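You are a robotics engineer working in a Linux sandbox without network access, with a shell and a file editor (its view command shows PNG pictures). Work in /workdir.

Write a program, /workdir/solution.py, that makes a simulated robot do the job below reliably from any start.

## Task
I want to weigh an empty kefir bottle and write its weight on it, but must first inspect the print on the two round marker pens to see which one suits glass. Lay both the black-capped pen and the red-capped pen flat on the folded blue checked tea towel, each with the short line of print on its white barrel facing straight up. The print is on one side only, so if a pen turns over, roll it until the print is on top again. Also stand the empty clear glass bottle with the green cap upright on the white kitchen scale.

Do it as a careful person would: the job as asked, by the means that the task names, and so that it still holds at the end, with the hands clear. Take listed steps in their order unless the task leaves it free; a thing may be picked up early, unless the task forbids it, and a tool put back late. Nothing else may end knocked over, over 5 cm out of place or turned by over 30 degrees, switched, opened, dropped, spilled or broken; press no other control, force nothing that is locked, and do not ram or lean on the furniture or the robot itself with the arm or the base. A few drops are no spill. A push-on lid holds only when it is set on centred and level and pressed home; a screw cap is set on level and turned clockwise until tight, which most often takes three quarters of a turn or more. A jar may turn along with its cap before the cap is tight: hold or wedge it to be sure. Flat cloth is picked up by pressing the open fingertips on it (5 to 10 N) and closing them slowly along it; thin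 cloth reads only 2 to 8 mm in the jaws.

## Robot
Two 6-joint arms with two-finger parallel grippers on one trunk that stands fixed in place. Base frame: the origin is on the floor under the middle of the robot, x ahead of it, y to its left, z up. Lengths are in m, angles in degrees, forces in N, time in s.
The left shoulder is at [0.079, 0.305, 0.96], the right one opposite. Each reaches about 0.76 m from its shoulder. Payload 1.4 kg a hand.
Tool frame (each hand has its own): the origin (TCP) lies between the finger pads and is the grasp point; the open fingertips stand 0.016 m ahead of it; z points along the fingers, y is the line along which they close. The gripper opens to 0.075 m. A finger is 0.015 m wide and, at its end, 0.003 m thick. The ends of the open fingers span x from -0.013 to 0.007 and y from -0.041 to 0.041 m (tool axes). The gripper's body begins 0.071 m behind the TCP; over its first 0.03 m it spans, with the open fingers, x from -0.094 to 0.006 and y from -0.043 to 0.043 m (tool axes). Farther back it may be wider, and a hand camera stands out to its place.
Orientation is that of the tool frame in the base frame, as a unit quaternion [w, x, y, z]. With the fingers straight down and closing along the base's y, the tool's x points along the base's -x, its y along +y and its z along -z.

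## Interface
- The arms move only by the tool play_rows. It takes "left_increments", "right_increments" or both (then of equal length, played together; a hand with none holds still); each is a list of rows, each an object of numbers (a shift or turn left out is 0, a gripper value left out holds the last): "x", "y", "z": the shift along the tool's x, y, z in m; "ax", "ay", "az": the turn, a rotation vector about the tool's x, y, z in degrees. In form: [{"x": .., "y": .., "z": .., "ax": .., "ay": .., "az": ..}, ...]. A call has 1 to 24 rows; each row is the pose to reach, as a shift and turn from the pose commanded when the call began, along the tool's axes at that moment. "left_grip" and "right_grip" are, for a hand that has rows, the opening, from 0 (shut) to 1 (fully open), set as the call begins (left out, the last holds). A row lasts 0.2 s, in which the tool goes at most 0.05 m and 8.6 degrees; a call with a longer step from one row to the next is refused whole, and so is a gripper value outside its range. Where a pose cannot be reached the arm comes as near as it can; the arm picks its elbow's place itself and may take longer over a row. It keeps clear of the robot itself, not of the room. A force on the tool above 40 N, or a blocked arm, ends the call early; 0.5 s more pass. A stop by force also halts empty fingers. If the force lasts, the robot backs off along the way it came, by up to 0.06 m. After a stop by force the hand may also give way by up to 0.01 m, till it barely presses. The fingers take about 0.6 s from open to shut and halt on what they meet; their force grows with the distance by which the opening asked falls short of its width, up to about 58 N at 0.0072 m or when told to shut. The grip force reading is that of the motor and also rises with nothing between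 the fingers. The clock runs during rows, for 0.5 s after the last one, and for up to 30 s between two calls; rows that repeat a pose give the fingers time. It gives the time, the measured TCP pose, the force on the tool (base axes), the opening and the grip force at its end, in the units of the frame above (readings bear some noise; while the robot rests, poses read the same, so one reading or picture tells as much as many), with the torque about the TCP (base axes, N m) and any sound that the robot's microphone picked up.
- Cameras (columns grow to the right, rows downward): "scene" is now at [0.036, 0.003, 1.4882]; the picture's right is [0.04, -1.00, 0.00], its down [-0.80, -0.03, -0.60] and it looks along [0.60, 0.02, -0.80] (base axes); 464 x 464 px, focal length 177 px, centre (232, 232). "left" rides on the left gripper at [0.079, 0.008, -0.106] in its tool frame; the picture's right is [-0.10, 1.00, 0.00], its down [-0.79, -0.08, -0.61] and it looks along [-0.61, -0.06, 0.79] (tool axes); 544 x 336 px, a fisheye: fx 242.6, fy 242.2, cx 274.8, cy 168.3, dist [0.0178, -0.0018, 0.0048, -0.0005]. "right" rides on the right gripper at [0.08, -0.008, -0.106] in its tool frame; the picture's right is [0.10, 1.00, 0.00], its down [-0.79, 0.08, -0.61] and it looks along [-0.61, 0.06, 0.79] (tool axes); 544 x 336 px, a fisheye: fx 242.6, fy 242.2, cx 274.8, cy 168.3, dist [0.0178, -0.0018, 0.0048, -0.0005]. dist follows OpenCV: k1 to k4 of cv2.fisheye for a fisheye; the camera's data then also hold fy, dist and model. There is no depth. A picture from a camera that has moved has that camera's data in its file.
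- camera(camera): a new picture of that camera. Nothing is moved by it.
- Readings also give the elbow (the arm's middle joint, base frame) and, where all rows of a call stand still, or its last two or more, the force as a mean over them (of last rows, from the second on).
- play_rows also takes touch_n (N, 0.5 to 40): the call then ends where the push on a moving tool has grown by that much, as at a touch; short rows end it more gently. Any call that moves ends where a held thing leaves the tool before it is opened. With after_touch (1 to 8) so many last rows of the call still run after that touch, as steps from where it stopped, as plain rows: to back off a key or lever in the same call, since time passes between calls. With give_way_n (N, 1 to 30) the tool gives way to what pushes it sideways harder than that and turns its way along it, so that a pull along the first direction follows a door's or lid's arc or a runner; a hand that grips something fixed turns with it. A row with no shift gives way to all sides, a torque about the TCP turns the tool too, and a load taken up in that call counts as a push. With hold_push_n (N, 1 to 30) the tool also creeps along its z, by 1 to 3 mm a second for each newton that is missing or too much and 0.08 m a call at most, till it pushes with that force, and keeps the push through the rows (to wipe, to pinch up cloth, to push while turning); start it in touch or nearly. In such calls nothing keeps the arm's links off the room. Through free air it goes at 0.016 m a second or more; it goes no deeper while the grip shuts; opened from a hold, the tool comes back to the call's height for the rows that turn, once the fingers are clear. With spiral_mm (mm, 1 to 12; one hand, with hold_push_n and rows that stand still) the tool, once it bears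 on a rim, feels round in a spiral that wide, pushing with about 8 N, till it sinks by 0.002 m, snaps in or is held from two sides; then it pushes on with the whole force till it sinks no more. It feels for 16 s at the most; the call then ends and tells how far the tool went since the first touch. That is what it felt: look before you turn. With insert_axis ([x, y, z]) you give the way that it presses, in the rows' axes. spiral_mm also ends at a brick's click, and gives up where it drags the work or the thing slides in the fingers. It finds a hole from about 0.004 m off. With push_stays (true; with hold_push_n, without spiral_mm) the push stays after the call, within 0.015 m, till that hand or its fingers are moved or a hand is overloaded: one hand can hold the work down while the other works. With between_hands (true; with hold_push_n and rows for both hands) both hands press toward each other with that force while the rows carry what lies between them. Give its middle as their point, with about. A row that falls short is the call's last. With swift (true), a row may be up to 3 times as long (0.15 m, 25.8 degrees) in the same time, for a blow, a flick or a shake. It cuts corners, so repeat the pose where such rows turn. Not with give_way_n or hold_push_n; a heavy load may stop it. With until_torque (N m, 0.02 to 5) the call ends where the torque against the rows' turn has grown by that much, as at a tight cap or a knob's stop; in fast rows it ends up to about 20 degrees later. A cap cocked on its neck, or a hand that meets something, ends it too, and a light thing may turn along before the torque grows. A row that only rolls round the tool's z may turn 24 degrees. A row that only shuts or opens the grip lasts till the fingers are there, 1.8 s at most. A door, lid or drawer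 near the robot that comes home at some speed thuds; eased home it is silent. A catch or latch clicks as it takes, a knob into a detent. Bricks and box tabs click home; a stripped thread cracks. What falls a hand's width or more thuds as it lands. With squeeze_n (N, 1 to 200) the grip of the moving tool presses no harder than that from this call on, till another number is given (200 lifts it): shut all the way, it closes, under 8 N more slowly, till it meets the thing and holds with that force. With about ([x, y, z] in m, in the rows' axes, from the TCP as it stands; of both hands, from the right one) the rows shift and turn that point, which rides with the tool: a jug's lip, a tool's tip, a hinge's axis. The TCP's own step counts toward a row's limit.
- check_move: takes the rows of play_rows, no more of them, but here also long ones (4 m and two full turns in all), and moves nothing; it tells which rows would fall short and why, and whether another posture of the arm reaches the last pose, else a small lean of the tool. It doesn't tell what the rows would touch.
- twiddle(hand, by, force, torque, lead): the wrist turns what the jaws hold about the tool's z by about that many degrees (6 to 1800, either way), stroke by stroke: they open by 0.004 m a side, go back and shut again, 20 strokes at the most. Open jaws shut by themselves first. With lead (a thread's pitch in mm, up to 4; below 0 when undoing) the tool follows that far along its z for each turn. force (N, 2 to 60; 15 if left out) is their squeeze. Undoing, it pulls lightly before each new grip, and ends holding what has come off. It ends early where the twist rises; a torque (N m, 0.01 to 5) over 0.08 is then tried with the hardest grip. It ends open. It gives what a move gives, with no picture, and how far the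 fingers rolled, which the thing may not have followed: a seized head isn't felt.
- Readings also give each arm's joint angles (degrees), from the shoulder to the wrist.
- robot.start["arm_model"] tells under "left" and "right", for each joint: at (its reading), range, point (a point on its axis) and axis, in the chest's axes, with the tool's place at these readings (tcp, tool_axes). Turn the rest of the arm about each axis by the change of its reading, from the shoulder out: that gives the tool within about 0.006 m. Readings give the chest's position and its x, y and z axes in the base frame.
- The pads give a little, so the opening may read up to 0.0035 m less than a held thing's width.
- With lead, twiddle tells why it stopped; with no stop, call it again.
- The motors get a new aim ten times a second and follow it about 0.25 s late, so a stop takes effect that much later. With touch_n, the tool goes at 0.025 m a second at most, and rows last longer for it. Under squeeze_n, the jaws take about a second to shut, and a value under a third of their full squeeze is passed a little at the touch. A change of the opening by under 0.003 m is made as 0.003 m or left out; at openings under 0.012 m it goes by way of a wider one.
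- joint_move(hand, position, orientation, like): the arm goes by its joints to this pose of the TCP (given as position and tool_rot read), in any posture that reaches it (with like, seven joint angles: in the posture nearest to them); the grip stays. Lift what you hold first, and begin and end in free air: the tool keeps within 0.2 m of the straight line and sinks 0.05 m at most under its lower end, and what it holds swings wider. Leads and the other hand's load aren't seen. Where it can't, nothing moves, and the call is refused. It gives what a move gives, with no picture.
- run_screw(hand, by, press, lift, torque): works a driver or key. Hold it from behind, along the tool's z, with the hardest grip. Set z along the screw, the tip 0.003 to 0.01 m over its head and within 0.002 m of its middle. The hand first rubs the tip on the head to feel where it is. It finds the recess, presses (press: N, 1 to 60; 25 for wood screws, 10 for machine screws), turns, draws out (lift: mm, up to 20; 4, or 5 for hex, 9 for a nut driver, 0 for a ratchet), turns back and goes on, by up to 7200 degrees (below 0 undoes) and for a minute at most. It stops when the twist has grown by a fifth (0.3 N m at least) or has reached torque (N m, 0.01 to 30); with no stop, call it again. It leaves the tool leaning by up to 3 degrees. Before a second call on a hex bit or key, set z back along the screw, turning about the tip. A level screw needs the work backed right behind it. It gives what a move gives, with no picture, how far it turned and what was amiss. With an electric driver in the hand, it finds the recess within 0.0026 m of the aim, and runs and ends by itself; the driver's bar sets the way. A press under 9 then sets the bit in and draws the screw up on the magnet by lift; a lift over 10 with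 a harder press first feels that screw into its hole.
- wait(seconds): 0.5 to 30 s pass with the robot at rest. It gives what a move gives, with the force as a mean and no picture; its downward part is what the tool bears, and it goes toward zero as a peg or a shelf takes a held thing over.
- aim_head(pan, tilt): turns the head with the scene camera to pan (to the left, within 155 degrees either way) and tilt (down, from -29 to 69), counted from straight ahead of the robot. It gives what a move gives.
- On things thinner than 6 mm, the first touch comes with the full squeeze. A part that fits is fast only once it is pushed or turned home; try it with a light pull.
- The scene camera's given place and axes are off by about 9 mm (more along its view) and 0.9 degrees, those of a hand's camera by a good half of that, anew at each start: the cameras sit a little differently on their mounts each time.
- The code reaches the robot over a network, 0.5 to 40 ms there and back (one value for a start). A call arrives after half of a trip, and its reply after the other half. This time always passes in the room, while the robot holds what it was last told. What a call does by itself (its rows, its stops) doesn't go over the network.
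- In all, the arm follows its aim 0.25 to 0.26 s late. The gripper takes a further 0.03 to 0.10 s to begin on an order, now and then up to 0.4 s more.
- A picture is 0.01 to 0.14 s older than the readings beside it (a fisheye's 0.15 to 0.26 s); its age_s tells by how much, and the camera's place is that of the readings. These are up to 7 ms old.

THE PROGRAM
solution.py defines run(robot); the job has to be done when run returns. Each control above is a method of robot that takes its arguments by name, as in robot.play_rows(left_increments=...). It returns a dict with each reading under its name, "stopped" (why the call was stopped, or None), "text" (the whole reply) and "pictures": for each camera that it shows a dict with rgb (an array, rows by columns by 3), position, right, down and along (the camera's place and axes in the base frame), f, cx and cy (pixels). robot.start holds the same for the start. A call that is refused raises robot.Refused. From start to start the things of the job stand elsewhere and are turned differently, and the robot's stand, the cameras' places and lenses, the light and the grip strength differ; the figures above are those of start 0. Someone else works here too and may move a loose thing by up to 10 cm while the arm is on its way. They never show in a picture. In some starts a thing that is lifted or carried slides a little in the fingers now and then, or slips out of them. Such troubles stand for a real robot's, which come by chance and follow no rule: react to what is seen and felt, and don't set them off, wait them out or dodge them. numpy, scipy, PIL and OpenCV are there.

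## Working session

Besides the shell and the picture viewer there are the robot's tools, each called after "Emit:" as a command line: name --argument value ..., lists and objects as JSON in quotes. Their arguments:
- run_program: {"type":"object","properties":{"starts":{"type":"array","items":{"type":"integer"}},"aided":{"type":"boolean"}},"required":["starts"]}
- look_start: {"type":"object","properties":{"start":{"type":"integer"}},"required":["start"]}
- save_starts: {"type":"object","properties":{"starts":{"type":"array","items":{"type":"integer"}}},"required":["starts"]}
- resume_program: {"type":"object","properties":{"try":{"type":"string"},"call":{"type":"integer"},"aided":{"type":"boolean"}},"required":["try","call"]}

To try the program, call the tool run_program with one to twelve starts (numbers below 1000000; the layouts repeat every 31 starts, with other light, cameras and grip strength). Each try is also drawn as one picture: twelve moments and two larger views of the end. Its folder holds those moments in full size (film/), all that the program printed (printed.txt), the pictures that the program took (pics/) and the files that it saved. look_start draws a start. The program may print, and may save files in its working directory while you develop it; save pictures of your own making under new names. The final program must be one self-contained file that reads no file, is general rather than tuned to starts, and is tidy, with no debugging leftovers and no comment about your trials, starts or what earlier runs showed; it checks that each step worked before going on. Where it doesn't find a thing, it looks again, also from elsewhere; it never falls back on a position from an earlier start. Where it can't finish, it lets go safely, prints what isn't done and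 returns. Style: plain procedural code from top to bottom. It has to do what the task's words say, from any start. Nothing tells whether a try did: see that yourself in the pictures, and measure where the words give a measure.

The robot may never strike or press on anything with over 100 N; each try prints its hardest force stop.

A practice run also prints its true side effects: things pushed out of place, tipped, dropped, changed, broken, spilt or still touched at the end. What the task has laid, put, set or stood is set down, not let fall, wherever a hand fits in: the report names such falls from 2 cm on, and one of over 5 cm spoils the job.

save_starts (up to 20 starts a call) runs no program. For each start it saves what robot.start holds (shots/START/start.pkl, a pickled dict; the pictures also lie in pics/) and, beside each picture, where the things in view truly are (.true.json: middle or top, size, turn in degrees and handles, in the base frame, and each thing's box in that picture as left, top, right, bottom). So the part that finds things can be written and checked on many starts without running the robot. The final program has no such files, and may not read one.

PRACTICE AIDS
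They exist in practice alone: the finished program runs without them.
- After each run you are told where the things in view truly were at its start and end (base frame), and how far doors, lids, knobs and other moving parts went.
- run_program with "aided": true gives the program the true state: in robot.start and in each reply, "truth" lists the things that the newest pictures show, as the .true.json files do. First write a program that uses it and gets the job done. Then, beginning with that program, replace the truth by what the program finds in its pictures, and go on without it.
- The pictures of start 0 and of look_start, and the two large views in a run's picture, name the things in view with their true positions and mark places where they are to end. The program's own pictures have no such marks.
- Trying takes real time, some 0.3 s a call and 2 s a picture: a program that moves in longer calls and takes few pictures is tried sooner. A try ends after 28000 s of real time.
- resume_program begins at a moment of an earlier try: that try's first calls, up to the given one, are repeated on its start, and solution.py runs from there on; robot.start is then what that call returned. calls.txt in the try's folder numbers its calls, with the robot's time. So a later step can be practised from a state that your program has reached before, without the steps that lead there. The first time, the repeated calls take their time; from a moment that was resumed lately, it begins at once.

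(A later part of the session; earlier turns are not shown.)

```bash
cd /workdir && cat src/c_motion.py src/d_survey.py
```

```text
# ---------------------------------------------------------------- moving

def read_pose(rig, hand):
    w, x, y, z = rig['now'][hand + '_tool_rot']
    return np.array(rig['now'][hand + '_position']), Rotation.from_quat([x, y, z, w]).as_matrix()


def true_pose(rig, hand):
    (position, axes), (shift, twist) = read_pose(rig, hand), rig['error'][hand]
    return position + shift, axes @ twist


def new_rig(robot):
    rig = {'robot': robot, 'now': robot.start, 'mount': {}, 'gain': {}, 'things': {}, 'done': set(),
           'error': {hand: (np.zeros(3), np.eye(3)) for hand in HANDS}}
    rig['aim'] = {hand: read_pose(rig, hand) for hand in HANDS}
    return rig


def as_read(rig, hand, position, axes):
    """What the arm reads when it truly is at this pose."""
    shift, twist = rig['error'][hand]
    return position - shift, axes @ twist.T


def within_limits(hand, position, axes):
    """The pose itself, or a near one that the joints allow."""
    joints = joints_for(hand, position, axes, (JOINT_LOW[2], JOINT_HIGH[2]))
    return pose_for(hand, np.clip(joints, JOINT_LOW, JOINT_HIGH))


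def still_picture(rig, name):
    """A picture taken when the arms have had time to come to rest."""
    rig['now'] = rig['robot'].wait(seconds=1.6)
    return rig['robot'].camera(camera=name)['pictures'][name]


def look(rig, name):
    """A new view.  That of a hand renews where it truly is, and is repeated if that has jumped."""
    if name == 'scene':
        return make_view(rig, name, still_picture(rig, name))
    for _ in range(3):
        before = rig['error'][name][0]
        view = locate_hand(rig, name, make_view(rig, name, still_picture(rig, name)))
        if abs(rig['error'][name][0][2] - before[2]) < 0.005:
            break
    return view


def play(rig, hand, poses, opening=None, **options):
    """Plays commanded poses, one to a row.  Returns False if the robot stopped on the way."""
    if opening is not None:
        options[hand + '_grip'] = float(np.clip(opening / FULL_OPENING, 0.0, 1.0))
    for first in range(0, len(poses), 24):
        origin, frame = rig['aim'][hand]
        part = poses[first:first + 24]
        rows = [dict(zip(('x', 'y', 'z', 'ax', 'ay', 'az'),
                         np.r_[frame.T @ (position - origin), to_rotvec(frame.T @ axes)].tolist()))
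                for position, axes in part]
        try:
            reply = rig['now'] = rig['robot'].play_rows(**{hand + '_increments': rows}, **options)
        except rig['robot'].Refused as refusal:
            print('The robot refused a move:', refusal)
            return False
        if reply['stopped'] or any(key.startswith(hand + ' hand out of reach') for key in reply):
            note('STOPPED', reply['stopped'], [(k, v) for k, v in reply.items() if 'reach' in k])  # DEV
            rig['aim'][hand] = read_pose(rig, hand)
            return False
        rig['aim'][hand] = part[-1]
    return True


def set_jaws(rig, hand, opening, **options):
    return play(rig, hand, [rig['aim'][hand]], opening, **options)


def path_between(hand, start, goal, speed):
    """Poses at 0.2 s intervals: on a straight line where the arm allows, else joint by joint."""
    twist = to_rotvec(start[1].T @ goal[1])
    seconds = max(np.linalg.norm(goal[0] - start[0]) / speed,
                  np.linalg.norm(twist) / min(32.0, 500 * speed))
    count = int(np.ceil(seconds * 1.3 / 0.2)) + 1
    while True:
        even = np.linspace(0.0, 1.0, count + 1)[:, None]
        share = even - 0.3 * np.sin(2 * np.pi * even) / (2 * np.pi)
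        positions = start[0] + share * (goal[0] - start[0])
        axes = start[1] @ from_rotvec(share * twist)
        if joint_margin(hand, positions[1:], axes[1:]).min() < -1.0:
            ends = joints_for(hand, *start), joints_for(hand, *goal)
            positions, axes = pose_for(hand, ends[0] + share * (ends[1] - ends[0]))
        positions[1:], axes[1:] = within_limits(hand, positions[1:], axes[1:])
        shifts = np.linalg.norm(np.diff(positions, axis=0), axis=1)
        turns = np.linalg.norm(to_rotvec(axes[:-1].transpose(0, 2, 1) @ axes[1:]), axis=1)
        if (shifts.max() < 0.048 and turns.max() < 8.0) or count > 200:
            return list(zip(positions[1:], axes[1:]))
        count += 2


def path_through(rig, hand, goals, speed):
    """Commanded poses that lead the hand truly through the goals."""
    poses = [rig['aim'][hand]]
    for goal in goals:
        poses += path_between(hand, poses[-1], within_limits(hand, *as_read(rig, hand, *goal)), speed)
    return poses[1:]


def move(rig, hand, goals, speed=0.06, opening=None):
    return play(rig, hand, path_through(rig, hand, goals, speed), opening)


def bottle_gap(rig, hand, position, axes):
    """The room between the arm at a true pose and the standing bottle."""
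    bottle = rig['things'].get('bottle')
    if bottle is None:
        return np.ones(position.shape[:-1])
    middles, radii = arm_balls(hand, position, axes)
    height = middles[..., 2] - bottle['foot'][2]
    girth = np.interp(height - 0.5 * radii, [0.14, 0.2], [BOTTLE_RADIUS, CAP_RADIUS])
    beside = np.maximum(flat_distance(middles, bottle['foot']) - girth, 0.0)
    return (np.hypot(beside, np.maximum(height - BOTTLE_HEIGHT, 0.0)) - radii).min(-1)


def drawn_back(hand, pose, distance):
    """The pose, shifted level toward the arm's base but not closer to it than 0.27 m."""
    out = at_height(pose[0] - ARM_BASE[hand], 0.0)
    return pose[0] - unit(out) * np.clip(np.linalg.norm(out) - 0.27, 0.0, distance), pose[1]


def travel(rig, hand, goal, speed=0.18, opening=None):
    """Goes to a pose through free air, swinging in toward the robot if the bottle is in the way."""
    start = true_pose(rig, hand)
    best_gap, best_path = -np.inf, None
    enough = min(0.04, bottle_gap(rig, hand, *start), bottle_gap(rig, hand, *goal)) - 0.004
    for distance in (0.0, 0.04, 0.08, 0.14, 0.25):
        detour = [drawn_back(hand, pose, distance) for pose in (start, goal)] if distance else []
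        path = path_through(rig, hand, detour + [goal], speed)
        positions, axes = map(np.array, zip(*path))
        gap = bottle_gap(rig, hand, positions + rig['error'][hand][0], axes).min()
        if gap > best_gap + 0.002:
            best_gap, best_path = gap, path
        if gap >= enough:
            break
    note('travel', hand, goal[0], 'gap', best_gap, 'detour', distance)  # DEV
    return play(rig, hand, best_path, opening)


def lag_of(rig, hand):
    """How far the command lies from where the hand is: a shift and a turn in the tool's axes."""
    aim, now = rig['aim'][hand], read_pose(rig, hand)
    return now[1].T @ (aim[0] - now[0]), to_rotvec(now[1].T @ aim[1])


def nudge(rig, hand, goal, speed=0.03, most_lag=0.012):
    """Shifts the command by what the hand still lacks, so that the joints' lag is made up."""
    shift, twist = lag_of(rig, hand)
    position, axes = within_limits(hand, *as_read(rig, hand, *goal))
    target = within_limits(hand, position + axes @ np.clip(shift, -most_lag, most_lag),
                           axes @ from_rotvec(np.clip(twist, -200 * most_lag, 200 * most_lag)))
    return play(rig, hand, path_between(hand, rig['aim'][hand], target, speed))


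def settle(rig, hand, goal, across=0.001, height=0.002, tries=6):
    """Nudges the hand until it is at the goal, across its jaws and in height, within bounds."""
    for _ in range(tries):
        position, axes = true_pose(rig, hand)
        miss = goal[0] - position
        note('  settle', miss @ axes[:, 1] * 1e3, miss * 1e3, to_rotvec(axes.T @ goal[1]))  # DEV
        if (abs(miss @ axes[:, 1]) < across and abs(miss[2]) < height
                and np.linalg.norm(miss) < 0.006 and np.linalg.norm(to_rotvec(axes.T @ goal[1])) < 2):
            break
        if not nudge(rig, hand, goal):
            return False
    return True


def rise(rig, hand, z, speed=0.08):
    """Takes the hand straight up to at least this height."""
    position, axes = true_pose(rig, hand)
    return position[2] > z - 0.008 or move(rig, hand, [(at_height(position, z), axes)], speed)


def park(rig, hand):
    """Takes the hand out to the side, clear of the counter and of the head camera's view."""
    heading = 50.0 * OUTWARD[hand]
    goal = (at_height(ARM_BASE[hand] + 0.29 * heading_vector(heading), COUNTER_Z + 0.14),
            hand_axes(heading, 15.0))
    for _ in range(3):
        if np.linalg.norm(true_pose(rig, hand)[0] - goal[0]) < 0.05:
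            return
        rise(rig, hand, COUNTER_Z + 0.085, 0.12)
        travel(rig, hand, goal, 0.2)


# ---------------------------------------------------------------- keeping track of the things

def surface_under(rig, points):
    """The height of the counter, the towel or the scale at these places."""
    z = np.full(points.shape[:-1], COUNTER_Z)
    for kind in ('towel', 'scale'):
        slab = rig['things'].get(kind)
        if slab is not None:
            z = np.where(inside_by(slab, points) > 0, slab['centre'][2], z)
    return z


def distance_to_pen(pen, points):
    if pen is None:
        return np.ones(points.shape[:-1])
    axis = heading_vector(pen['heading'])
    along = np.clip((points[..., :2] - pen['centre'][:2]) @ axis[:2], -PEN_HALF, PEN_HALF)
    return flat_distance(points, pen['centre'] + along[..., None] * axis)


def distance_to_bowl(rig, points):
    bowl = rig['things'].get('bowl')
    return np.ones(points.shape[:-1]) if bowl is None else flat_distance(points, bowl) - BOWL_RADIUS


def free_room(rig, moved):
    """For each cell of the map, how far around it the counter is bare but for the moved thing."""
    things = rig['things']
    free = rig['bare'] > 0
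    if moved in PENS:
        free |= distance_to_pen(things[moved], MAP_XY) < 0.028
        if things['bottle'] is not None:
            free &= flat_distance(MAP_XY, things['bottle']['foot']) > BOTTLE_RADIUS + 0.01
    free &= (surface_under(rig, MAP_XY) == COUNTER_Z) & (distance_to_bowl(rig, MAP_XY) > 0)
    return CELL * cv2.distanceTransform(free.astype(np.uint8), cv2.DIST_L2, 5)


def find_pen(rig, view, colour, near=np.array([0.55, 0.0]), reach=0.6):
    """The rough place of a pen, on whatever it lies."""
    pen = spot_pen(view, colour, float(surface_under(rig, near)) + PEN_RADIUS, near, reach)
    if pen is not None:
        z = float(surface_under(rig, pen['centre'])) + PEN_RADIUS
        if abs(z - pen['centre'][2]) > 0.002:
            pen = spot_pen(view, colour, z, pen['centre'], 0.05)
    return pen


def measure_pen(rig, view, pen, size_spread=0.003):
    """The exact pose of a pen in a close view, with the roll of its print."""
    ground = surface_under(rig, pen_points(pen['centre'], pen['heading']))
    level = np.ptp(ground) < 0.002
    spread = [0.006, 0.004, 0.0008 if level else 0.01, 0.5 if level else 10.0, 4.0, size_spread]
    centre, axis, stretch, fitting = fit_barrel(view, pen['centre'], turn(2, pen['heading']), spread)
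    roll = print_roll(view, centre, axis)
    note('pen', centre, heading_of(axis), 'pitch', np.degrees(axis[2]), 'stretch', stretch, 'fit', fitting, 'roll', roll)  # DEV
    if fitting < 0.45:
        return None
    return {'centre': centre, 'heading': float(heading_of(axis)), 'axis': axis, 'stretch': stretch,
            'fitting': fitting, 'roll': roll}


def see_pen(rig, view, colour, near, size_spread=0.003):
    pen = find_pen(rig, view, colour, near, 0.125)
    return pen and measure_pen(rig, view, align_pen(view, colour, pen), size_spread)


def find_standing_bottle(rig, view):
    """The bottle from its cap: a green patch of the right size, with nothing white around it."""
    white = colour_classes(view['image'])['white']
    best_cost, bottle = 0.8, None
    for blob in green_blobs(view, 0.6):
        for floor in (COUNTER_Z + SCALE_HEIGHT, COUNTER_Z):
            drop = floor + CAP_HEIGHT - view['place'][2]
            distance = drop / blob['ray'][2] if max(drop, blob['ray'][2]) < -0.1 else blob['distance']
            cap = view['place'] + distance * blob['ray']
            if surface_under(rig, cap) > COUNTER_Z:
                break
        ring = cap + 0.04 * heading_vector(np.arange(0, 360, 20)) @ view['axes'].T
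        cost = (2.5 * abs(np.log(blob['distance'] / distance)) + 15 * abs(cap[2] - floor - CAP_HEIGHT)
                + 0.4 * sample(white, project(view, ring[None])).mean()
                + 6 * max(0.0, abs(cap[1] - 0.06) - 0.37) + 5 * max(0.0, cap[0] - 0.85))
        note('cap', cap, cost)  # DEV
        if cost < best_cost:
            best_cost, bottle = cost, {'foot': at_height(cap, floor)}
    return bottle


def find_thing(rig, view, name):
    if name in PENS:
        return find_pen(rig, view, name)
    return find_standing_bottle(rig, view) if name == 'bottle' else find_slab([view], name)


def overview(rig):
    """Parks both hands and finds everything anew in the head camera's picture."""
    for hand in HANDS:
        park(rig, hand)
    view = look(rig, 'scene')
    things, before = rig['things'], dict(rig['things'])
    for name in ('towel', 'scale', 'bottle') + PENS:
        things[name] = find_thing(rig, view, name)
    for colour in rig['done'] & set(PENS):
        pen = things[colour]
        if pen is None or flat_distance(pen['centre'], before[colour]['centre']) > 0.01:
            rig['done'].discard(colour)
    bowl = find_bowl(view)
    things['bowl'] = before.get('bowl') if bowl is None else bowl
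    image, seen = from_above(view, COUNTER_Z)
    rig['bare'] = morph(colour_classes(blur(image, 2.0))['granite'] * seen > 0.3, cv2.MORPH_CLOSE, 5)


def viewing_pose(hand, place, short=0.05, height=0.085):
    """A pose from which the hand's camera looks down on a place."""
    out = at_height(place - ARM_BASE[hand], 0.0)
    distance = np.clip(np.linalg.norm(out) - short, 0.36, 0.5)
    return (at_height(ARM_BASE[hand] + distance * unit(out), COUNTER_Z + height),
            hand_axes(heading_of(out), np.interp(distance, [0.4, 0.5], [10.0, 22.0])))


def search(rig, name):
    """Looks for a missing thing again, from the head and then from both hands.  True if found."""
    things = rig['things']
    if things[name] is None:
        overview(rig)
    for hand in HANDS:
        for inward in (0.35, 0.1, -0.15):
            if things[name] is not None:
                return True
            toward = np.array([0.48, -inward * OUTWARD[hand], 0.0])
            pose = viewing_pose(hand, ARM_BASE[hand] + toward, 0.13, 0.12)
            if name == 'bottle':
                pose = (pose[0], hand_axes(heading_of(toward), 45.0))
            travel(rig, hand, pose, opening=FULL_OPENING)
            things[name] = find_thing(rig, look(rig, hand), name)
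            park(rig, hand)
    return things[name] is not None


def calibrate(rig):
    """Makes the map and finds how the three cameras truly sit.  Returns False if it cannot."""
    for hand in HANDS:
        park(rig, hand)
    overhead = still_picture(rig, 'scene')
    balance_colours(rig, 'scene', overhead)
    scene = make_view(rig, 'scene', overhead)
    rig['map'] = speckles(scene, 0.5)[0]
    overview(rig)
    views, pens = {}, {}
    for hand, colour in (('left', 'red'), ('right', 'black')):
        places = [ARM_BASE[hand] + [0.48, -inward * OUTWARD[hand], 0.0] for inward in (0.2, -0.1)]
        if rig['things'][colour] is not None:
            places.insert(0, rig['things'][colour]['centre'])
        for place in places:
            travel(rig, hand, viewing_pose(hand, place), opening=FULL_OPENING)
            picture = still_picture(rig, hand)
            balance_colours(rig, hand, picture)
            if calibrate_mount(rig, hand, picture):
                view = locate_hand(rig, hand, make_view(rig, hand, picture))
                if view['matches'] is not None:
                    views[hand], pens[hand] = view, (colour, place, rig['now'])
                    break
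        else:
            return False
        park(rig, hand)
    level_head_camera(rig, list(views.values()))
    place, axes = rig['mount']['scene']
    rig['map'] = speckles(dict(scene, axes=axes), 0.5)[0]
    sizes = []
    for hand, (colour, near, readings) in pens.items():
        view = views[hand] = locate_hand(dict(rig, now=readings), hand, views[hand])
        pen = see_pen(rig, view, colour, near, 0.03)
        if pen is not None:
            sizes.append(pen['stretch'])
    size = np.mean(sizes) if sizes else 1.0
    place = place + (place[2] - COUNTER_Z) * (1 / size - 1) * (0.3 * UP + 0.7 * axes[:, 2] / axes[2, 2])
    rig['mount']['scene'] = (place, axes)
    rig['map'] = speckles(dict(scene, place=place, axes=axes), 0.5)[0]
    for hand, (_, _, readings) in pens.items():
        locate_hand(dict(rig, now=readings), hand, views[hand])
    rig['usual_error'] = dict(rig['error'])
    return True
```

```bash
cd /workdir && cat src/e_pens.py
```

```text
# ---------------------------------------------------------------- the pens

PEN_OPENING = 0.027
MOST_LEAN = 17.0
HIDDEN_ROLL = -144.0
# The barrel rests, and sits in the jaws, on narrow flats that are this many degrees apart.
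FLAT = 18.0
# Ways to hold a pen: the hand's heading from the pen's, its tilt, its lean, the place on the barrel.
PEN_GRIPS = np.array([(flip, tilt, lean, along) for flip in (0, 180) for tilt in range(-22, 39, 4)
                      for lean in (0, -4, 4, -16, 16) for along in (0.0, -0.042)], float)
GRIP_COSTS = (((PEN_GRIPS[:, 1] - 8) / 24) ** 2 + (PEN_GRIPS[:, 2] / 7) ** 2
              + 0.8 * (PEN_GRIPS[:, 3] != 0))


def other_pen(rig, colour):
    return rig['things'].get(PENS[1 - PENS.index(colour)])


def grip_pose(centre, heading, grip):
    """The hand's pose that holds a lying pen by this grip, the fingertips just off the ground."""
    flip, tilt, lean, along = np.moveaxis(grip, -1, 0)
    slant, roll = np.radians(tilt), np.radians(np.abs(lean))
    depth = (PEN_RADIUS - 0.0012 - (PEN_OPENING / 2 + 0.002) * np.sin(roll)) / np.cos(roll)
    down = np.stack([np.sin(slant), 0 * slant, np.cos(slant)], -1)
    in_tool = FINGERTIP - down * (depth - 0.004 * np.abs(np.sin(slant)))[..., None]
    axes = hand_axes(heading + flip, tilt, lean)
    return centre + along[..., None] * heading_vector(heading) - apply(axes, in_tool), axes


def pose_cost(rig, hand, position, axes):
    """How awkward true poses are: near the end of the arm's reach, or near the bottle."""
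    read = as_read(rig, hand, position, axes)
    farther = unit(at_height(position - ARM_BASE[hand], 0.0)) + UP
    cost = np.where(joint_margin(hand, *read) > 3.0, 0.0, np.inf)
    for spare, price in ((0.004, np.inf), (0.012, 2.0), (0.022, 0.7), (0.035, 0.3)):
        cost = cost + np.where(joint_margin(hand, read[0] + spare * farther, read[1]) > 0, 0.0, price)
    cost = cost + (joints_for(hand, *read)[..., 5] / 110) ** 4
    gap = bottle_gap(rig, hand, position, axes)
    return cost + np.where(gap > 0.008, 4 * ramp(gap, 0.04, 0.008) ** 2, np.inf)


def holding_costs(rig, hand, colour, grips, centres, headings):
    """The cost of holding the pen by each grip (rows) at each lying place (columns)."""
    position, axes = grip_pose(centres[None], headings[None], grips[:, None])
    cost = pose_cost(rig, hand, position, axes)
    for side in (-0.019, 0.019):
        finger = position + apply(axes, FINGERTIP + [0.0, side, 0.0])
        blocked = ((surface_under(rig, finger) > centres[:, 2])
                   | (distance_to_pen(other_pen(rig, colour), finger) < PEN_RADIUS + 0.002))
        cost = cost + 6.0 * blocked
    return cost


def towel_slots(rig, colour):
    """Places for a pen on the towel: middles, headings and what speaks against each."""
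    towel, other = rig['things']['towel'], other_pen(rig, colour)
    alone = other is None or inside_by(towel, other['centre']) < 0
    sidesteps = (-0.023, 0.023) if alone else np.arange(-0.046, 0.047, 0.0115)
    headings, aside = (grid.ravel() for grid in np.meshgrid(np.arange(0.0, 360, 12), sidesteps))
    centres = towel['centre'] + PEN_RADIUS * UP + aside[:, None] * heading_vector(headings + 90)
    points = pen_points(centres, headings)
    margin = inside_by(towel, points).min(-1)
    gap = distance_to_pen(other, points).min(-1)
    cost = (3 * ramp(margin, 0.009, -0.002) + 4 * ramp(gap, 0.044, 0.026) ** 2
            + ramp(np.abs(aside), 0.025, 0.06))
    usable = (margin > -0.002) & (gap > 0.026)
    return centres[usable], headings[usable], cost[usable]


def counter_slots(rig, colour):
    """Free places on the counter between the arms, for passing a pen from hand to hand."""
    room = free_room(rig, colour)
    x, y, headings = (grid.ravel() for grid in np.meshgrid(
        np.arange(0.36, 0.57, 0.025), np.arange(-0.15, 0.16, 0.025), np.arange(0.0, 360, 30)))
    centres = at_height(np.c_[x, y], COUNTER_Z + PEN_RADIUS)
    spare = map_value(room, pen_points(centres, headings)).min(-1)
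    usable = (spare > 0.026) & (map_value(room, centres) > 0.04)
    return centres[usable], headings[usable], 1.5 * ramp(spare[usable], 0.055, 0.026)


def slot_costs(rig, hand, colour, slots):
    """For each grip and slot, the cost of moving the pen there; None if it cannot be gripped."""
    pen = rig['things'][colour]
    taking = GRIP_COSTS + holding_costs(rig, hand, colour, PEN_GRIPS, pen['centre'][None],
                                        np.array([pen['heading']]))[:, 0]
    chosen = np.argsort(taking)[:40]
    chosen = chosen[np.isfinite(taking[chosen])]
    if len(chosen) == 0 or len(slots[0]) == 0:
        return None
    way = 3 * flat_distance(slots[0], pen['centre']) + np.abs(wrap(slots[1] - pen['heading'])) / 200
    laying = holding_costs(rig, hand, colour, PEN_GRIPS[chosen], slots[0], slots[1])
    return PEN_GRIPS[chosen], taking[chosen, None] + laying + slots[2] + way


def onward_costs(rig, hand, colour, slots):
    """For each slot on the counter, the cost for this hand to take the pen on to the towel."""
    plain = PEN_GRIPS[:, 2] == 0
    centres, headings, against = towel_slots(rig, colour)
    laying = holding_costs(rig, hand, colour, PEN_GRIPS[plain], centres, headings) + against
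    taking = holding_costs(rig, hand, colour, PEN_GRIPS[plain], slots[0], slots[1])
    return (taking + (GRIP_COSTS[plain] + laying.min(1, initial=np.inf))[:, None]).min(0)


def room_left_costs(rig, colour, slots):
    """For each slot on the empty towel, how hard it makes it to lay the second pen beside it."""
    second = PENS[1 - PENS.index(colour)]
    pen = rig['things'].get(second)
    if pen is None or inside_by(rig['things']['towel'], pen['centre']) >= 0:
        return 0.0
    plans = [slot_costs(rig, hand, second, slots) for hand in HANDS]
    direct = np.min([np.full(len(slots[0]), 7.0)] + [plan[1].min(0) for plan in plans if plan], 0)
    points = pen_points(slots[0], slots[1])
    apart = np.array([distance_to_pen({'centre': centre, 'heading': heading}, points).min(-1)
                      for centre, heading in zip(slots[0], slots[1])]) > 0.04
    return np.where(apart, direct, 7.0).min(1)


def plan_pen_move(rig, colour):
    """The best next move of a pen: onto the towel, or to where the other hand can take it on."""
    best = {'cost': np.inf}
    for goal in ('towel', 'counter'):
        if best['cost'] < 4.0:
            break
        slots = towel_slots(rig, colour) if goal == 'towel' else counter_slots(rig, colour)
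        later = room_left_costs(rig, colour, slots) if goal == 'towel' else 0.0
        for hand, partner in (HANDS, HANDS[::-1]):
            options = slot_costs(rig, hand, colour, slots)
            if options is None:
                continue
            grips, costs = options
            if goal == 'counter':
                costs = costs + 2.0 + onward_costs(rig, partner, colour, slots)
            costs = costs + 1.0 * (flat_distance(true_pose(rig, hand)[0],
                                                 rig['things'][colour]['centre']) > 0.15)
            grip, slot = np.unravel_index(np.argmin(costs + later), costs.shape)
            if costs[grip, slot] < best['cost']:
                best = {'cost': costs[grip, slot], 'hand': hand, 'grip': grips[grip], 'goal': goal,
                        'centre': slots[0][slot], 'heading': slots[1][slot]}
    note('plan', colour, best)  # DEV
    return best if np.isfinite(best['cost']) else None


def nearest_flat(angle):
    return FLAT * round(angle / FLAT)


def resting_roll(pen):
    return HIDDEN_ROLL if pen['roll'] is None else nearest_flat(pen['roll'])


def inspect_pen(rig, colour, plan):
    """Hovers over a pen and measures it, from a second place too unless its print is on top."""
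    hand, pen, seen = plan['hand'], rig['things'][colour], None
    park(rig, HANDS[1 - HANDS.index(hand)])
    position, axes = grip_pose(pen['centre'], pen['heading'], plan['grip'] * [1, 1, 0, 1])
    for height, to_clip_side, back in ((0.05, 0.02, 0.015), (0.06, 0.05, 0.025)):
        above = position + height * UP + to_clip_side * heading_vector(pen['heading'] - 90)
        goal = drawn_back(hand, (above, axes), back)
        for _ in range(6):
            if bottle_gap(rig, hand, *goal) < 0.02:
                goal = drawn_back(hand, goal, 0.015)
        rise(rig, hand, goal[0][2])
        travel(rig, hand, goal, 0.15, FULL_OPENING)
        view = look(rig, hand)
        latest = view['matches'] and see_pen(rig, view, colour, pen['centre'])
        if latest is not None and (seen is None or seen['roll'] is None or resting_roll(latest) == 0):
            seen = latest
        if seen is not None and (resting_roll(seen) == 0 or has_moved(seen, pen)):
            break
    return seen


def has_moved(pen, before):
    return (flat_distance(pen['centre'], before['centre']) > 0.02
            or abs(wrap(pen['heading'] - before['heading'])) > 10)


def jaw_roll(axes, pen_axis):
    """How far the jaws are leaned about the axis of the pen between them."""
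    return np.degrees(np.arcsin(axes[2, 1])) * np.sign(np.cross(pen_axis, axes[:, 1])[2])


def leaned_for_roll(rig, hand, pen, grip):
    """The grip, leaned after the print so that leaning back when laying it down rolls it up."""
    wanted = np.clip(grip[2] + resting_roll(pen) * np.cos(np.radians(grip[0])), -MOST_LEAN, MOST_LEAN)
    for lean in (wanted, 0.8 * wanted + 0.2 * grip[2], grip[2]):
        leaned = np.array([grip[0], grip[1], lean, grip[3]])
        if np.isfinite(pose_cost(rig, hand, *grip_pose(pen['centre'], pen['heading'], leaned))):
            break
    return leaned


def holds_pen(rig, hand):
    return 0.011 < rig['now'][hand + '_opening'] < 0.023


def take_pen(rig, colour, plan):
    """Centres the jaws on the pen and grips it.  Returns its pose in the tool frame, or None."""
    hand, pen = plan['hand'], rig['things'][colour]
    roll, grip = resting_roll(pen), leaned_for_roll(rig, hand, pen, plan['grip'])
    position, axes = grip_pose(pen['centre'], pen['heading'], grip)
    if not move(rig, hand, [(position + 0.024 * UP, axes)], 0.04, 0.045):
        return None
    for height, opening, least_fit in ((0.024, 0.045, 0.7), (0.005, 0.038, 0.45)):
        set_jaws(rig, hand, opening)
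        if not settle(rig, hand, (position + height * UP, axes), 0.002, 0.003, 3):
            return None
        seen = measure_pen(rig, look(rig, hand), pen)
        if seen is not None and seen['fitting'] > least_fit:
            pen = seen
        elif height > 2 * PEN_RADIUS:
            return None
        position, axes = grip_pose(pen['centre'], pen['heading'], grip)
    set_jaws(rig, hand, PEN_OPENING)
    if not settle(rig, hand, (position, axes), 0.0006, 0.0012, 8):
        return None
    set_jaws(rig, hand, 0.0, squeeze_n=40)
    set_jaws(rig, hand, 0.0)
    if not holds_pen(rig, hand):
        return None
    position, axes = true_pose(rig, hand)
    in_plane = np.array([1.0, 0.0, 1.0])
    return {'centre': in_plane * (axes.T @ (pen['centre'] - position)),
            'axis': unit(in_plane * (axes.T @ pen['axis'])),
            'roll': nearest_flat(roll - jaw_roll(axes, pen['axis']))}


def pen_in_hand(rig, hand, view, held):
    """Measures anew where the pen lies in the jaws, in case it has slid."""
    position, axes = true_pose(rig, hand)
    axis = axes @ held['axis']
    frame = np.column_stack([axis, axes[:, 1], np.cross(axis, axes[:, 1])])
    centre, axis, _, fitting = fit_barrel(view, position + axes @ held['centre'], frame,
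                                          [0.004, 0.0006, 0.002, 3.0, 0.7, 0.002])
    note('held', axes.T @ (centre - position) * 1e3, held['centre'] * 1e3, 'pitch', np.degrees(axis[2]), np.degrees(frame[2, 0]), 'fit', fitting)  # DEV
    if fitting < 0.4:
        return held
    return dict(held, centre=axes.T @ (centre - position), axis=axes.T @ axis)


def laying_pose(rig, hand, held, centre, heading):
    """The hand's pose that lays the held pen flat at a place, its print as far up as can be."""
    axes = true_pose(rig, hand)[1]
    axis = axes @ held['axis']
    roll = held['roll'] + jaw_roll(axes, axis)
    level = turn(1, np.degrees(np.arcsin(axis[2]))) @ turn(2, -heading_of(axis)) @ axes
    corners = FINGERTIP + [(x, y, 0.0) for x in (-0.004, 0.004) for y in (-0.011, 0.011)]
    best_cost, best = np.inf, None
    for lean in np.arange(-FLAT, FLAT + 1):
        laid = held['roll'] + lean
        axes = turn(2, heading) @ turn(0, laid - roll) @ level
        digging = max(0.0, -PEN_RADIUS - ((corners - held['centre']) @ axes[2]).min())
        position = centre - axes @ held['centre'] + digging * UP
        cost = (abs(nearest_flat(laid)) + 0.6 * (laid - nearest_flat(laid)) ** 2 + (digging / 0.0006) ** 2
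                + 20 * max(0.0, 3.0 - joint_margin(hand, *as_read(rig, hand, position, axes))))
        if cost < best_cost:
            best_cost, best = cost, (position, axes)
    note('laying', roll, best_cost, 'lean', np.degrees(np.arcsin(best[1][2, 1])))  # DEV
    return best


def carry_pen(rig, colour, plan, held):
    """Carries the held pen low to above its slot.  Returns the hand's view there, or None."""
    hand = plan['hand']
    position, axes = true_pose(rig, hand)
    centre, heading = position + axes @ held['centre'], heading_of(axes @ held['axis'])
    swept = centre + np.linspace(0, 1, 12)[:, None] * (plan['centre'] - centre)
    turned = heading + np.linspace(0, 1, 12) * wrap(plan['heading'] - heading)
    crosses = distance_to_pen(other_pen(rig, colour), pen_points(swept, turned)).min() < 0.028
    z = COUNTER_Z + PEN_RADIUS + (0.046 if crosses else 0.034)
    if not nudge(rig, hand, (position + (z - centre[2] + 0.004) * UP, axes), 0.05):
        return None
    axes = turn(2, plan['heading'] - heading) @ axes
    if not travel(rig, hand, (at_height(plan['centre'], z) - axes @ held['centre'], axes), 0.12):
        return None
    view = look(rig, hand)
    return view if holds_pen(rig, hand) else None


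def renew_slot(rig, colour, plan, view):
    """Looks whether the towel is still where it was; if not, picks a new slot and returns True."""
    before = rig['things']['towel']
    scene = look(rig, 'scene')
    towel = find_slab([view, scene], 'towel', before['centre'], 0.14)
    if towel is None or flat_distance(towel['centre'], before['centre']) < 0.008:
        return False
    rig['things']['towel'] = towel
    centres, headings, against = towel_slots(rig, colour)
    costs = holding_costs(rig, plan['hand'], colour, plan['grip'][None], centres, headings)[0]
    slot = np.argmin(costs + against + np.abs(wrap(headings - plan['heading'])) / 100)
    plan.update(centre=centres[slot], heading=headings[slot])
    return True


def move_pen(rig, colour, plan):
    """Takes the pen, lays it in its slot and lets go.  Returns False if anything went amiss."""
    hand = plan['hand']
    held = take_pen(rig, colour, plan)
    if held is None:
        return False
    for _ in range(3):
        view = carry_pen(rig, colour, plan, held)
        if view is None:
            return False
        if plan['goal'] != 'towel' or not renew_slot(rig, colour, plan, view):
            break
    held = pen_in_hand(rig, hand, view, held)
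    position, axes = laying_pose(rig, hand, held, plan['centre'], plan['heading'])
    if not (move(rig, hand, [(position + 0.008 * UP, axes)], 0.03)
            and settle(rig, hand, (position - 0.001 * UP, axes), 0.004, 0.001, 3)
            and holds_pen(rig, hand)):
        return False
    dev_look(rig, hand, 'down')  # DEV
    set_jaws(rig, hand, 0.025)
    set_jaws(rig, hand, 0.032 if abs(axes[2, 1]) < 0.15 else 0.025)
    rig['things'][colour] = {'centre': plan['centre'], 'heading': plan['heading']}
    position, axes = true_pose(rig, hand)
    along_fingers = unit(UP - axes[2, 1] * axes[:, 1])
    return move(rig, hand, [(position + 0.035 * along_fingers, axes)], 0.04)


def let_go_of_pen(rig, hand):
    """Lowers a pen that is still held to what lies below it, and opens the jaws."""
    if holds_pen(rig, hand):
        position, axes = true_pose(rig, hand)
        tip = position + axes @ FINGERTIP
        move(rig, hand, [(position - (tip[2] - surface_under(rig, tip) - 0.002) * UP, axes)], 0.03)
    set_jaws(rig, hand, 0.034)


def pen_lies_right(rig, pen):
    margin = inside_by(rig['things']['towel'], pen_points(pen['centre'], pen['heading'])).min()
    return resting_roll(pen) == 0 and margin > -0.004 and abs(pen['axis'][2]) < 0.07


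def lay_pen(rig, colour):
    """Moves and rolls a pen until a close look shows it on the towel with its print on top."""
    things = rig['things']
    rig['error'].update(rig['usual_error'])
    for _ in range(12):
        plan = search(rig, 'towel') and search(rig, colour) and plan_pen_move(rig, colour)
        if not plan:
            return
        before, pen = things[colour], inspect_pen(rig, colour, plan)
        if pen is None:
            overview(rig)
            continue
        things[colour] = pen
        if pen_lies_right(rig, pen):
            rig['done'].add(colour)
            return
        if has_moved(pen, before):
            continue
        rig['done'].clear()
        if not move_pen(rig, colour, plan):
            let_go_of_pen(rig, plan['hand'])
            overview(rig)
```

```bash
cd /workdir && cat src/f_bottle.py src/z_run.py; cat dev/harness.py; cat dev/drop_pen.py
```

```text
# ---------------------------------------------------------------- the bottle

# Ways to hold the bottle: the hand's tilt, and the x and z of the cap in the tool frame.
BOTTLE_GRIPS = np.array([(tilt, x, z) for tilt in (75, 82, 90, 98, 106, 113)
                         for x, z in ((-0.014, -0.011), (-0.012, -0.005), (-0.008, 0.0), (-0.004, 0.004))])
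LOW_LIFT = 0.038
MOST_SAG = 0.09


def cap_pose(hand, foot, grip):
    """The hand's pose that holds the bottle by its cap, reaching straight out from the base."""
    axes = hand_axes(heading_of(foot - ARM_BASE[hand]), grip[0])
    return foot + CAP_HEIGHT * UP - apply(axes, np.array([grip[1], 0.0, grip[2]])), axes


def cap_cost(rig, hand, feet, grip):
    """How awkward it is to hold the bottle at these places and to draw back from them."""
    position, axes = cap_pose(hand, feet, grip)
    camera = position + apply(axes, HAND_BALLS[-1, :3])
    cost = 3.0 * (distance_to_bowl(rig, camera) < 0.06) * ramp(camera[..., 2] - COUNTER_Z, 0.1, 0.085)
    position, axes = as_read(rig, hand, position, axes)
    out = unit(at_height(position - ARM_BASE[hand], 0.0))
    for spare, price in ((-0.02, np.inf), (-0.008, 6.0), (-0.004, 2.0), (0.0, 2.0), (0.005, 1.0),
                         (0.012, 0.6), (0.025, 0.3), (-0.08, 2.0)):
        cost = cost + np.where(joint_margin(hand, position + spare * out, axes) > 0, 0.0, price)
    return cost


def plan_bottle_move(rig, hand_on_its_way=None):
    """The best next move of the bottle: onto the scale, or to where the other hand can take it."""
    foot, scale = rig['things']['bottle']['foot'], rig['things']['scale']
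    offsets = 0.01 * np.mgrid[-2:3, -2:3, :1].reshape(3, -1).T @ turn(2, scale['heading']).T
    on_pan = scale['pan'] + offsets
    spots = at_height(MAP_XY[::10, ::10].reshape(-1, 2), COUNTER_Z)
    spots = spots[(map_value(free_room(rig, 'bottle'), spots) > BOTTLE_RADIUS + 0.02)
                  & np.all([flat_distance(spots, ARM_BASE[hand]) < 0.7 for hand in HANDS], 0)]
    goals = np.r_[on_pan, spots]
    against = np.r_[(np.linalg.norm(offsets, axis=1) / 0.025) ** 2, 6 + 9 * flat_distance(spots, foot)]
    best = {'cost': np.inf}
    for hand in HANDS:
        for grip in BOTTLE_GRIPS:
            costs = (cap_cost(rig, hand, foot, grip) + cap_cost(rig, hand, goals, grip) + against
                     + ((grip[0] - 90) / 25) ** 2 + ((grip[2] + 0.011) / 0.011) ** 2
                     + flat_distance(goals, ARM_BASE[hand]) - 7.0 * (hand == hand_on_its_way))
            if costs.min() < best['cost']:
                best = {'cost': costs.min(), 'hand': hand, 'grip': grip, 'goal': goals[costs.argmin()]}
    note('plan bottle', best)  # DEV
    return best if np.isfinite(best['cost']) else None


def bottle_route(rig, start, goal):
    """A corner by which to carry the bottle past the bowl and the pens, and how high to lift it."""
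    corners = (start + goal) / 2 + 0.015 * np.mgrid[-10:5, -10:11, :1].reshape(3, -1).T
    share = np.linspace(0.0, 1.0, 15)[:, None, None]
    points = np.r_[start + share * (corners - start), corners + share * (goal - corners)]
    to_bowl = distance_to_bowl(rig, points) - BOTTLE_RADIUS
    to_pens = np.min([distance_to_pen(rig['things'][pen], points) for pen in PENS], 0) - BOTTLE_RADIUS
    cost = (flat_distance(corners, start) + flat_distance(corners, goal)
            + np.maximum(corners[:, 0] - max(start[0], goal[0]), 0.0) * 10
            + ramp(to_bowl.min(0), 0.035, -0.01) ** 2 + (ramp(to_bowl, 0.035, -0.01) ** 2).mean(0)
            + 0.2 * ramp(to_pens.min(0), 0.025, -0.01) ** 2)
    best = cost.argmin()
    lift = LOW_LIFT if to_pens[:, best].min() > 0.012 else LOW_LIFT + 0.014
    return corners[best], lift if to_bowl[2:, best].min() > 0.003 else BOWL_HEIGHT + 0.02


def holds_bottle(rig, hand):
    return 0.028 < rig['now'][hand + '_opening'] < 0.042


def take_bottle(rig, plan):
    """Closes in on the cap by sight and grips it.  Returns False if it is not where it was."""
    hand, foot = plan['hand'], rig['things']['bottle']['foot']
    cap = foot + CAP_HEIGHT * UP
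    for back, speed, reach in ((0.16, 0.15, 0.05), (0.08, 0.06, 0.025), (0.035, 0.05, 0.018)):
        goal = drawn_back(hand, cap_pose(hand, foot, plan['grip']), back)
        if not travel(rig, hand, goal, speed, FULL_OPENING):
            return False
        seen = see_cap(look(rig, hand), cap, reach)
        if seen is None:
            return False
        shift, twist = rig['error'][hand]
        rig['error'][hand] = (shift + cap - seen, twist)
        renewed = plan_bottle_move(rig, hand)
        if renewed is None or renewed['hand'] != hand:
            return False
        plan.update(renewed)
    goal = cap_pose(hand, foot, plan['grip'])
    if not (move(rig, hand, [goal], 0.04, 0.06) and settle(rig, hand, goal, 0.001, 0.002, 5)):
        return False
    position, axes = true_pose(rig, hand)
    note('cap in tool', axes.T @ (cap - position) * 1e3, plan['grip'])  # DEV
    if (cap - position) @ axes[:, 2] > FINGERTIP[2] - 0.006:
        return False
    set_jaws(rig, hand, 0.0, squeeze_n=50)
    set_jaws(rig, hand, 0.0)
    note('gripped', rig['now'][hand + '_opening'], rig['now'][hand + '_finger_force'])  # DEV
    # What the arm's error cannot explain is put down to the bottle having been moved.
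    shift, twist = rig['error'][hand]
    excess = at_height(shift - rig['usual_error'][hand][0], 0.0)
    note('excess', excess)  # DEV
    excess -= np.clip(excess, -0.02, 0.02)
    rig['error'][hand], rig['things']['bottle'] = (shift - excess, twist), {'foot': foot - excess}
    return holds_bottle(rig, hand)


def sag_of(rig, hand):
    return rig['aim'][hand][0][2] - read_pose(rig, hand)[0][2]


def bear_bottle(rig, hand, goal, speed):
    """Takes the held bottle toward a pose.  Returns False if it has left the hand."""
    shift, twist = lag_of(rig, hand)
    if not nudge(rig, hand, goal, speed, MOST_SAG) and holds_bottle(rig, hand):
        # A stop sets the command back to the measured pose, from which the arm would sag anew.
        position, axes = read_pose(rig, hand)
        borne = within_limits(hand, position + axes @ shift, axes @ from_rotvec(twist))
        play(rig, hand, [borne, borne], swift=True)
    return holds_bottle(rig, hand)


def change_height(rig, hand, goal, step):
    """Takes the held bottle up or down by at most one step, keeping it upright and in place."""
    z = true_pose(rig, hand)[0][2]
    note('height', (z - goal[0][2]) * 1e3, 'sag', sag_of(rig, hand) * 1e3, to_rotvec(true_pose(rig, hand)[1].T @ goal[1]))  # DEV
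    place = at_height(goal[0], np.clip(goal[0][2], z - step, z + step))
    return bear_bottle(rig, hand, (place, goal[1]), 0.03)


def held_foot(rig, plan):
    """The place on the ground below the held bottle."""
    position, axes = true_pose(rig, plan['hand'])
    cap = position + axes @ [plan['grip'][1], 0.0, plan['grip'][2]]
    return at_height(cap, surface_under(rig, cap))


def carry_bottle(rig, plan):
    """Lifts the held bottle a little and carries it upright to above its goal, or as far as it can."""
    hand, places = plan['hand'], [held_foot(rig, plan)]
    corner, lift = bottle_route(rig, places[0], plan['goal'])
    note('route', places[0], corner, plan['goal'], lift)  # DEV
    if lift > LOW_LIFT:
        rig['done'].clear()
    for end in (corner, plan['goal']):
        count = int(np.ceil(flat_distance(places[-1], end) / 0.06))
        places += list(np.linspace(places[-1], end, count + 1)[1:])
    for number, place in enumerate(places):
        position, axes = cap_pose(hand, at_height(place, COUNTER_Z + lift), plan['grip'])
        surplus = np.clip(true_pose(rig, hand)[0][2] - position[2], 0.0, 0.01)
        if number and not bear_bottle(rig, hand, (position + surplus * UP, axes), 0.04):
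            return False
        for _ in range(12):
            if true_pose(rig, hand)[0][2] > position[2] - 0.005:
                break
            if not change_height(rig, hand, (position, axes), 0.015):
                return False
        dev_look(rig, hand, 'carry')  # DEV
        if np.linalg.norm(true_pose(rig, hand)[0] - position - 0.01 * UP) > 0.03:
            return False
    return True


def scale_has_moved(rig):
    """Looks from the head whether the scale is still where it was, and notes it if not."""
    before, view = rig['things']['scale'], look(rig, 'scene')
    image, seen = from_above(view, before['centre'][2], 0.3)
    bared = colour_classes(blur(image, 1.5))['granite'] * seen
    note('bared', bared[inside_by(before, MAP_XY) > 0].mean(), seen[inside_by(before, MAP_XY) > 0].mean())  # DEV
    if bared[inside_by(before, MAP_XY) > 0].mean() < 0.08:
        return False
    rig['things']['scale'] = find_slab([view], 'scale', before['centre'], 0.12, 0.2) or before
    return flat_distance(rig['things']['scale']['centre'], before['centre']) > 0.015


def set_bottle_down(rig, hand, foot, grip):
    """Lowers the held bottle in small steps until the arm no longer sags under its weight."""
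    goal = cap_pose(hand, foot - 0.025 * UP, grip)
    for _ in range(30):
        if sag_of(rig, hand) < -0.003 or not change_height(rig, hand, goal, 0.007):
            break


def leave_bottle(rig, hand):
    """Opens the jaws gently and draws the hand back from the cap."""
    for opening in (0.042, FULL_OPENING):
        set_jaws(rig, hand, max(opening, rig['now'][hand + '_opening']))
    position, axes = drawn_back(hand, true_pose(rig, hand), 0.09)
    move(rig, hand, [(position + 0.02 * UP, axes)])


def move_bottle(rig, plan):
    """Takes the bottle to its goal, or sets it down where the way there ends, and lets go."""
    hand = plan['hand']
    if take_bottle(rig, plan):
        arrived = carry_bottle(rig, plan)
        if arrived and plan['goal'][2] > COUNTER_Z and scale_has_moved(rig):
            plan['goal'] = rig['things']['scale']['centre']
            arrived = carry_bottle(rig, plan)
        if holds_bottle(rig, hand):
            set_bottle_down(rig, hand, plan['goal'] if arrived else held_foot(rig, plan), plan['grip'])
            dev_look(rig, hand, 'down')  # DEV
    leave_bottle(rig, hand)


def stand_bottle(rig):
    """Moves the bottle until the head camera shows it upright on the scale's pan."""
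    things = rig['things']
    rig['done'].discard('bottle')
    overview(rig)
    for _ in range(6):
        if not (search(rig, 'scale') and search(rig, 'bottle')):
            return
        if flat_distance(things['bottle']['foot'], things['scale']['pan']) < 0.04:
            rig['done'].add('bottle')
            return
        rig['error'].update(rig['usual_error'])
        plan = plan_bottle_move(rig)
        if plan is None:
            return
        move_bottle(rig, plan)
        overview(rig)


# ---------------------------------------------------------------- the job

JOBS = {'black': 'the black-capped pen does not lie on the towel with its print up',
        'red': 'the red-capped pen does not lie on the towel with its print up',
        'bottle': 'the bottle does not stand on the scale'}


def run(robot):
    rig = new_rig(robot)
    if calibrate(rig):
        # Whatever a later move may have disturbed counts as not done until it is seen again.
        for _ in range(3):
            for colour in 2 * PENS:
                if colour not in rig['done']:
                    overview(rig)
                    lay_pen(rig, colour)
            stand_bottle(rig)
            if rig['done'] == set(JOBS):
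                break
    else:
        print('The cameras could not be matched to each other.')
    for hand in HANDS:
        park(rig, hand)
    for name, failure in JOBS.items():
        if name not in rig['done']:
            print('Not done, as far as the cameras show:', failure)


import pickle as _pk, time as _tm, traceback as _tb
_LOG=[];_F=open('notes.txt','w');_T={'t':0}
np.set_printoptions(suppress=True,linewidth=250,precision=4)
def _fmt(x):
    if isinstance(x,(float,np.floating)): return '%.4g'%x if abs(x)>0.01 else '%.4f'%x
    if isinstance(x,np.ndarray): return '['+' '.join(_fmt(float(y)) for y in x.ravel())+']'
    if isinstance(x,dict): return ' '.join(k+'='+_fmt(v) for k,v in x.items())
    return str(x)
def note(*a): _F.write('%d %.1f '%(len(_LOG)-1,_T['t'])+' '.join(map(_fmt,a))+'\n');_F.flush()
def dev_look(rig,hand,tag):
    if 'truth' in rig['now']: note('devlook',tag,rig['now'][hand+'_opening'],true_pose(rig,hand)[0]);rig['robot'].camera(camera=hand)
class _Wrap:
    def __init__(s,r): s._r=r;s.start=r.start;s.Refused=r.Refused;_LOG.append(('start',{},r.start))
    def __getattr__(s,n):
        f=getattr(s._r,n)
        def g(**k):
            r=f(**k);_LOG.append((n,k,r));_T['t']=r.get('time_s',_T['t'])
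            if n=='camera':
                note('CAM',k['camera'],*['%s%s y%.0f t%s'%(x['name'].split()[-1][:3],x['centre'],x['yaw'],x['tilt']) for x in r.get('truth',[]) if x['name'] in('marker pen','glass bottle','folded tea towel')])
            return r
        return g
_run=run
def run(robot):
    t=_tm.process_time()
    try: _run(_Wrap(robot))
    except Exception: print(_tb.format_exc()[-900:])
    finally: _pk.dump(_LOG,open('log.pkl','wb'));note('cpu',_tm.process_time()-t)
_travel=travel;_S={'n':0}
def travel(rig,hand,goal,speed=0.18,opening=None):
    if holds_pen(rig,hand):
        _S['n']+=1
        rng=_S.setdefault('rng',np.random.default_rng(int(rig['robot'].start['pictures']['scene']['rgb'].sum())))
        if not _S.get(hand):
            _S[hand]=1
            path=path_through(rig,hand,[goal],speed);k=int(rng.uniform(0.15,0.85)*len(path));note('STOPPED x: injected drop of the pen',k/len(path))
            play(rig,hand,path[:k+1]);play(rig,hand,path[k+1:k+4] or [path[-1]],0.03);set_jaws(rig,hand,0.0);return False
    return _travel(rig,hand,goal,speed,opening)
def run(robot):
    rig = new_rig(robot)
    calibrate(rig)
    for colour in 2 * PENS:
        if colour not in rig['done'] and len(_LOG)<500:
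            overview(rig)
            lay_pen(rig, colour)
    overview(rig);print(rig['done'])
```

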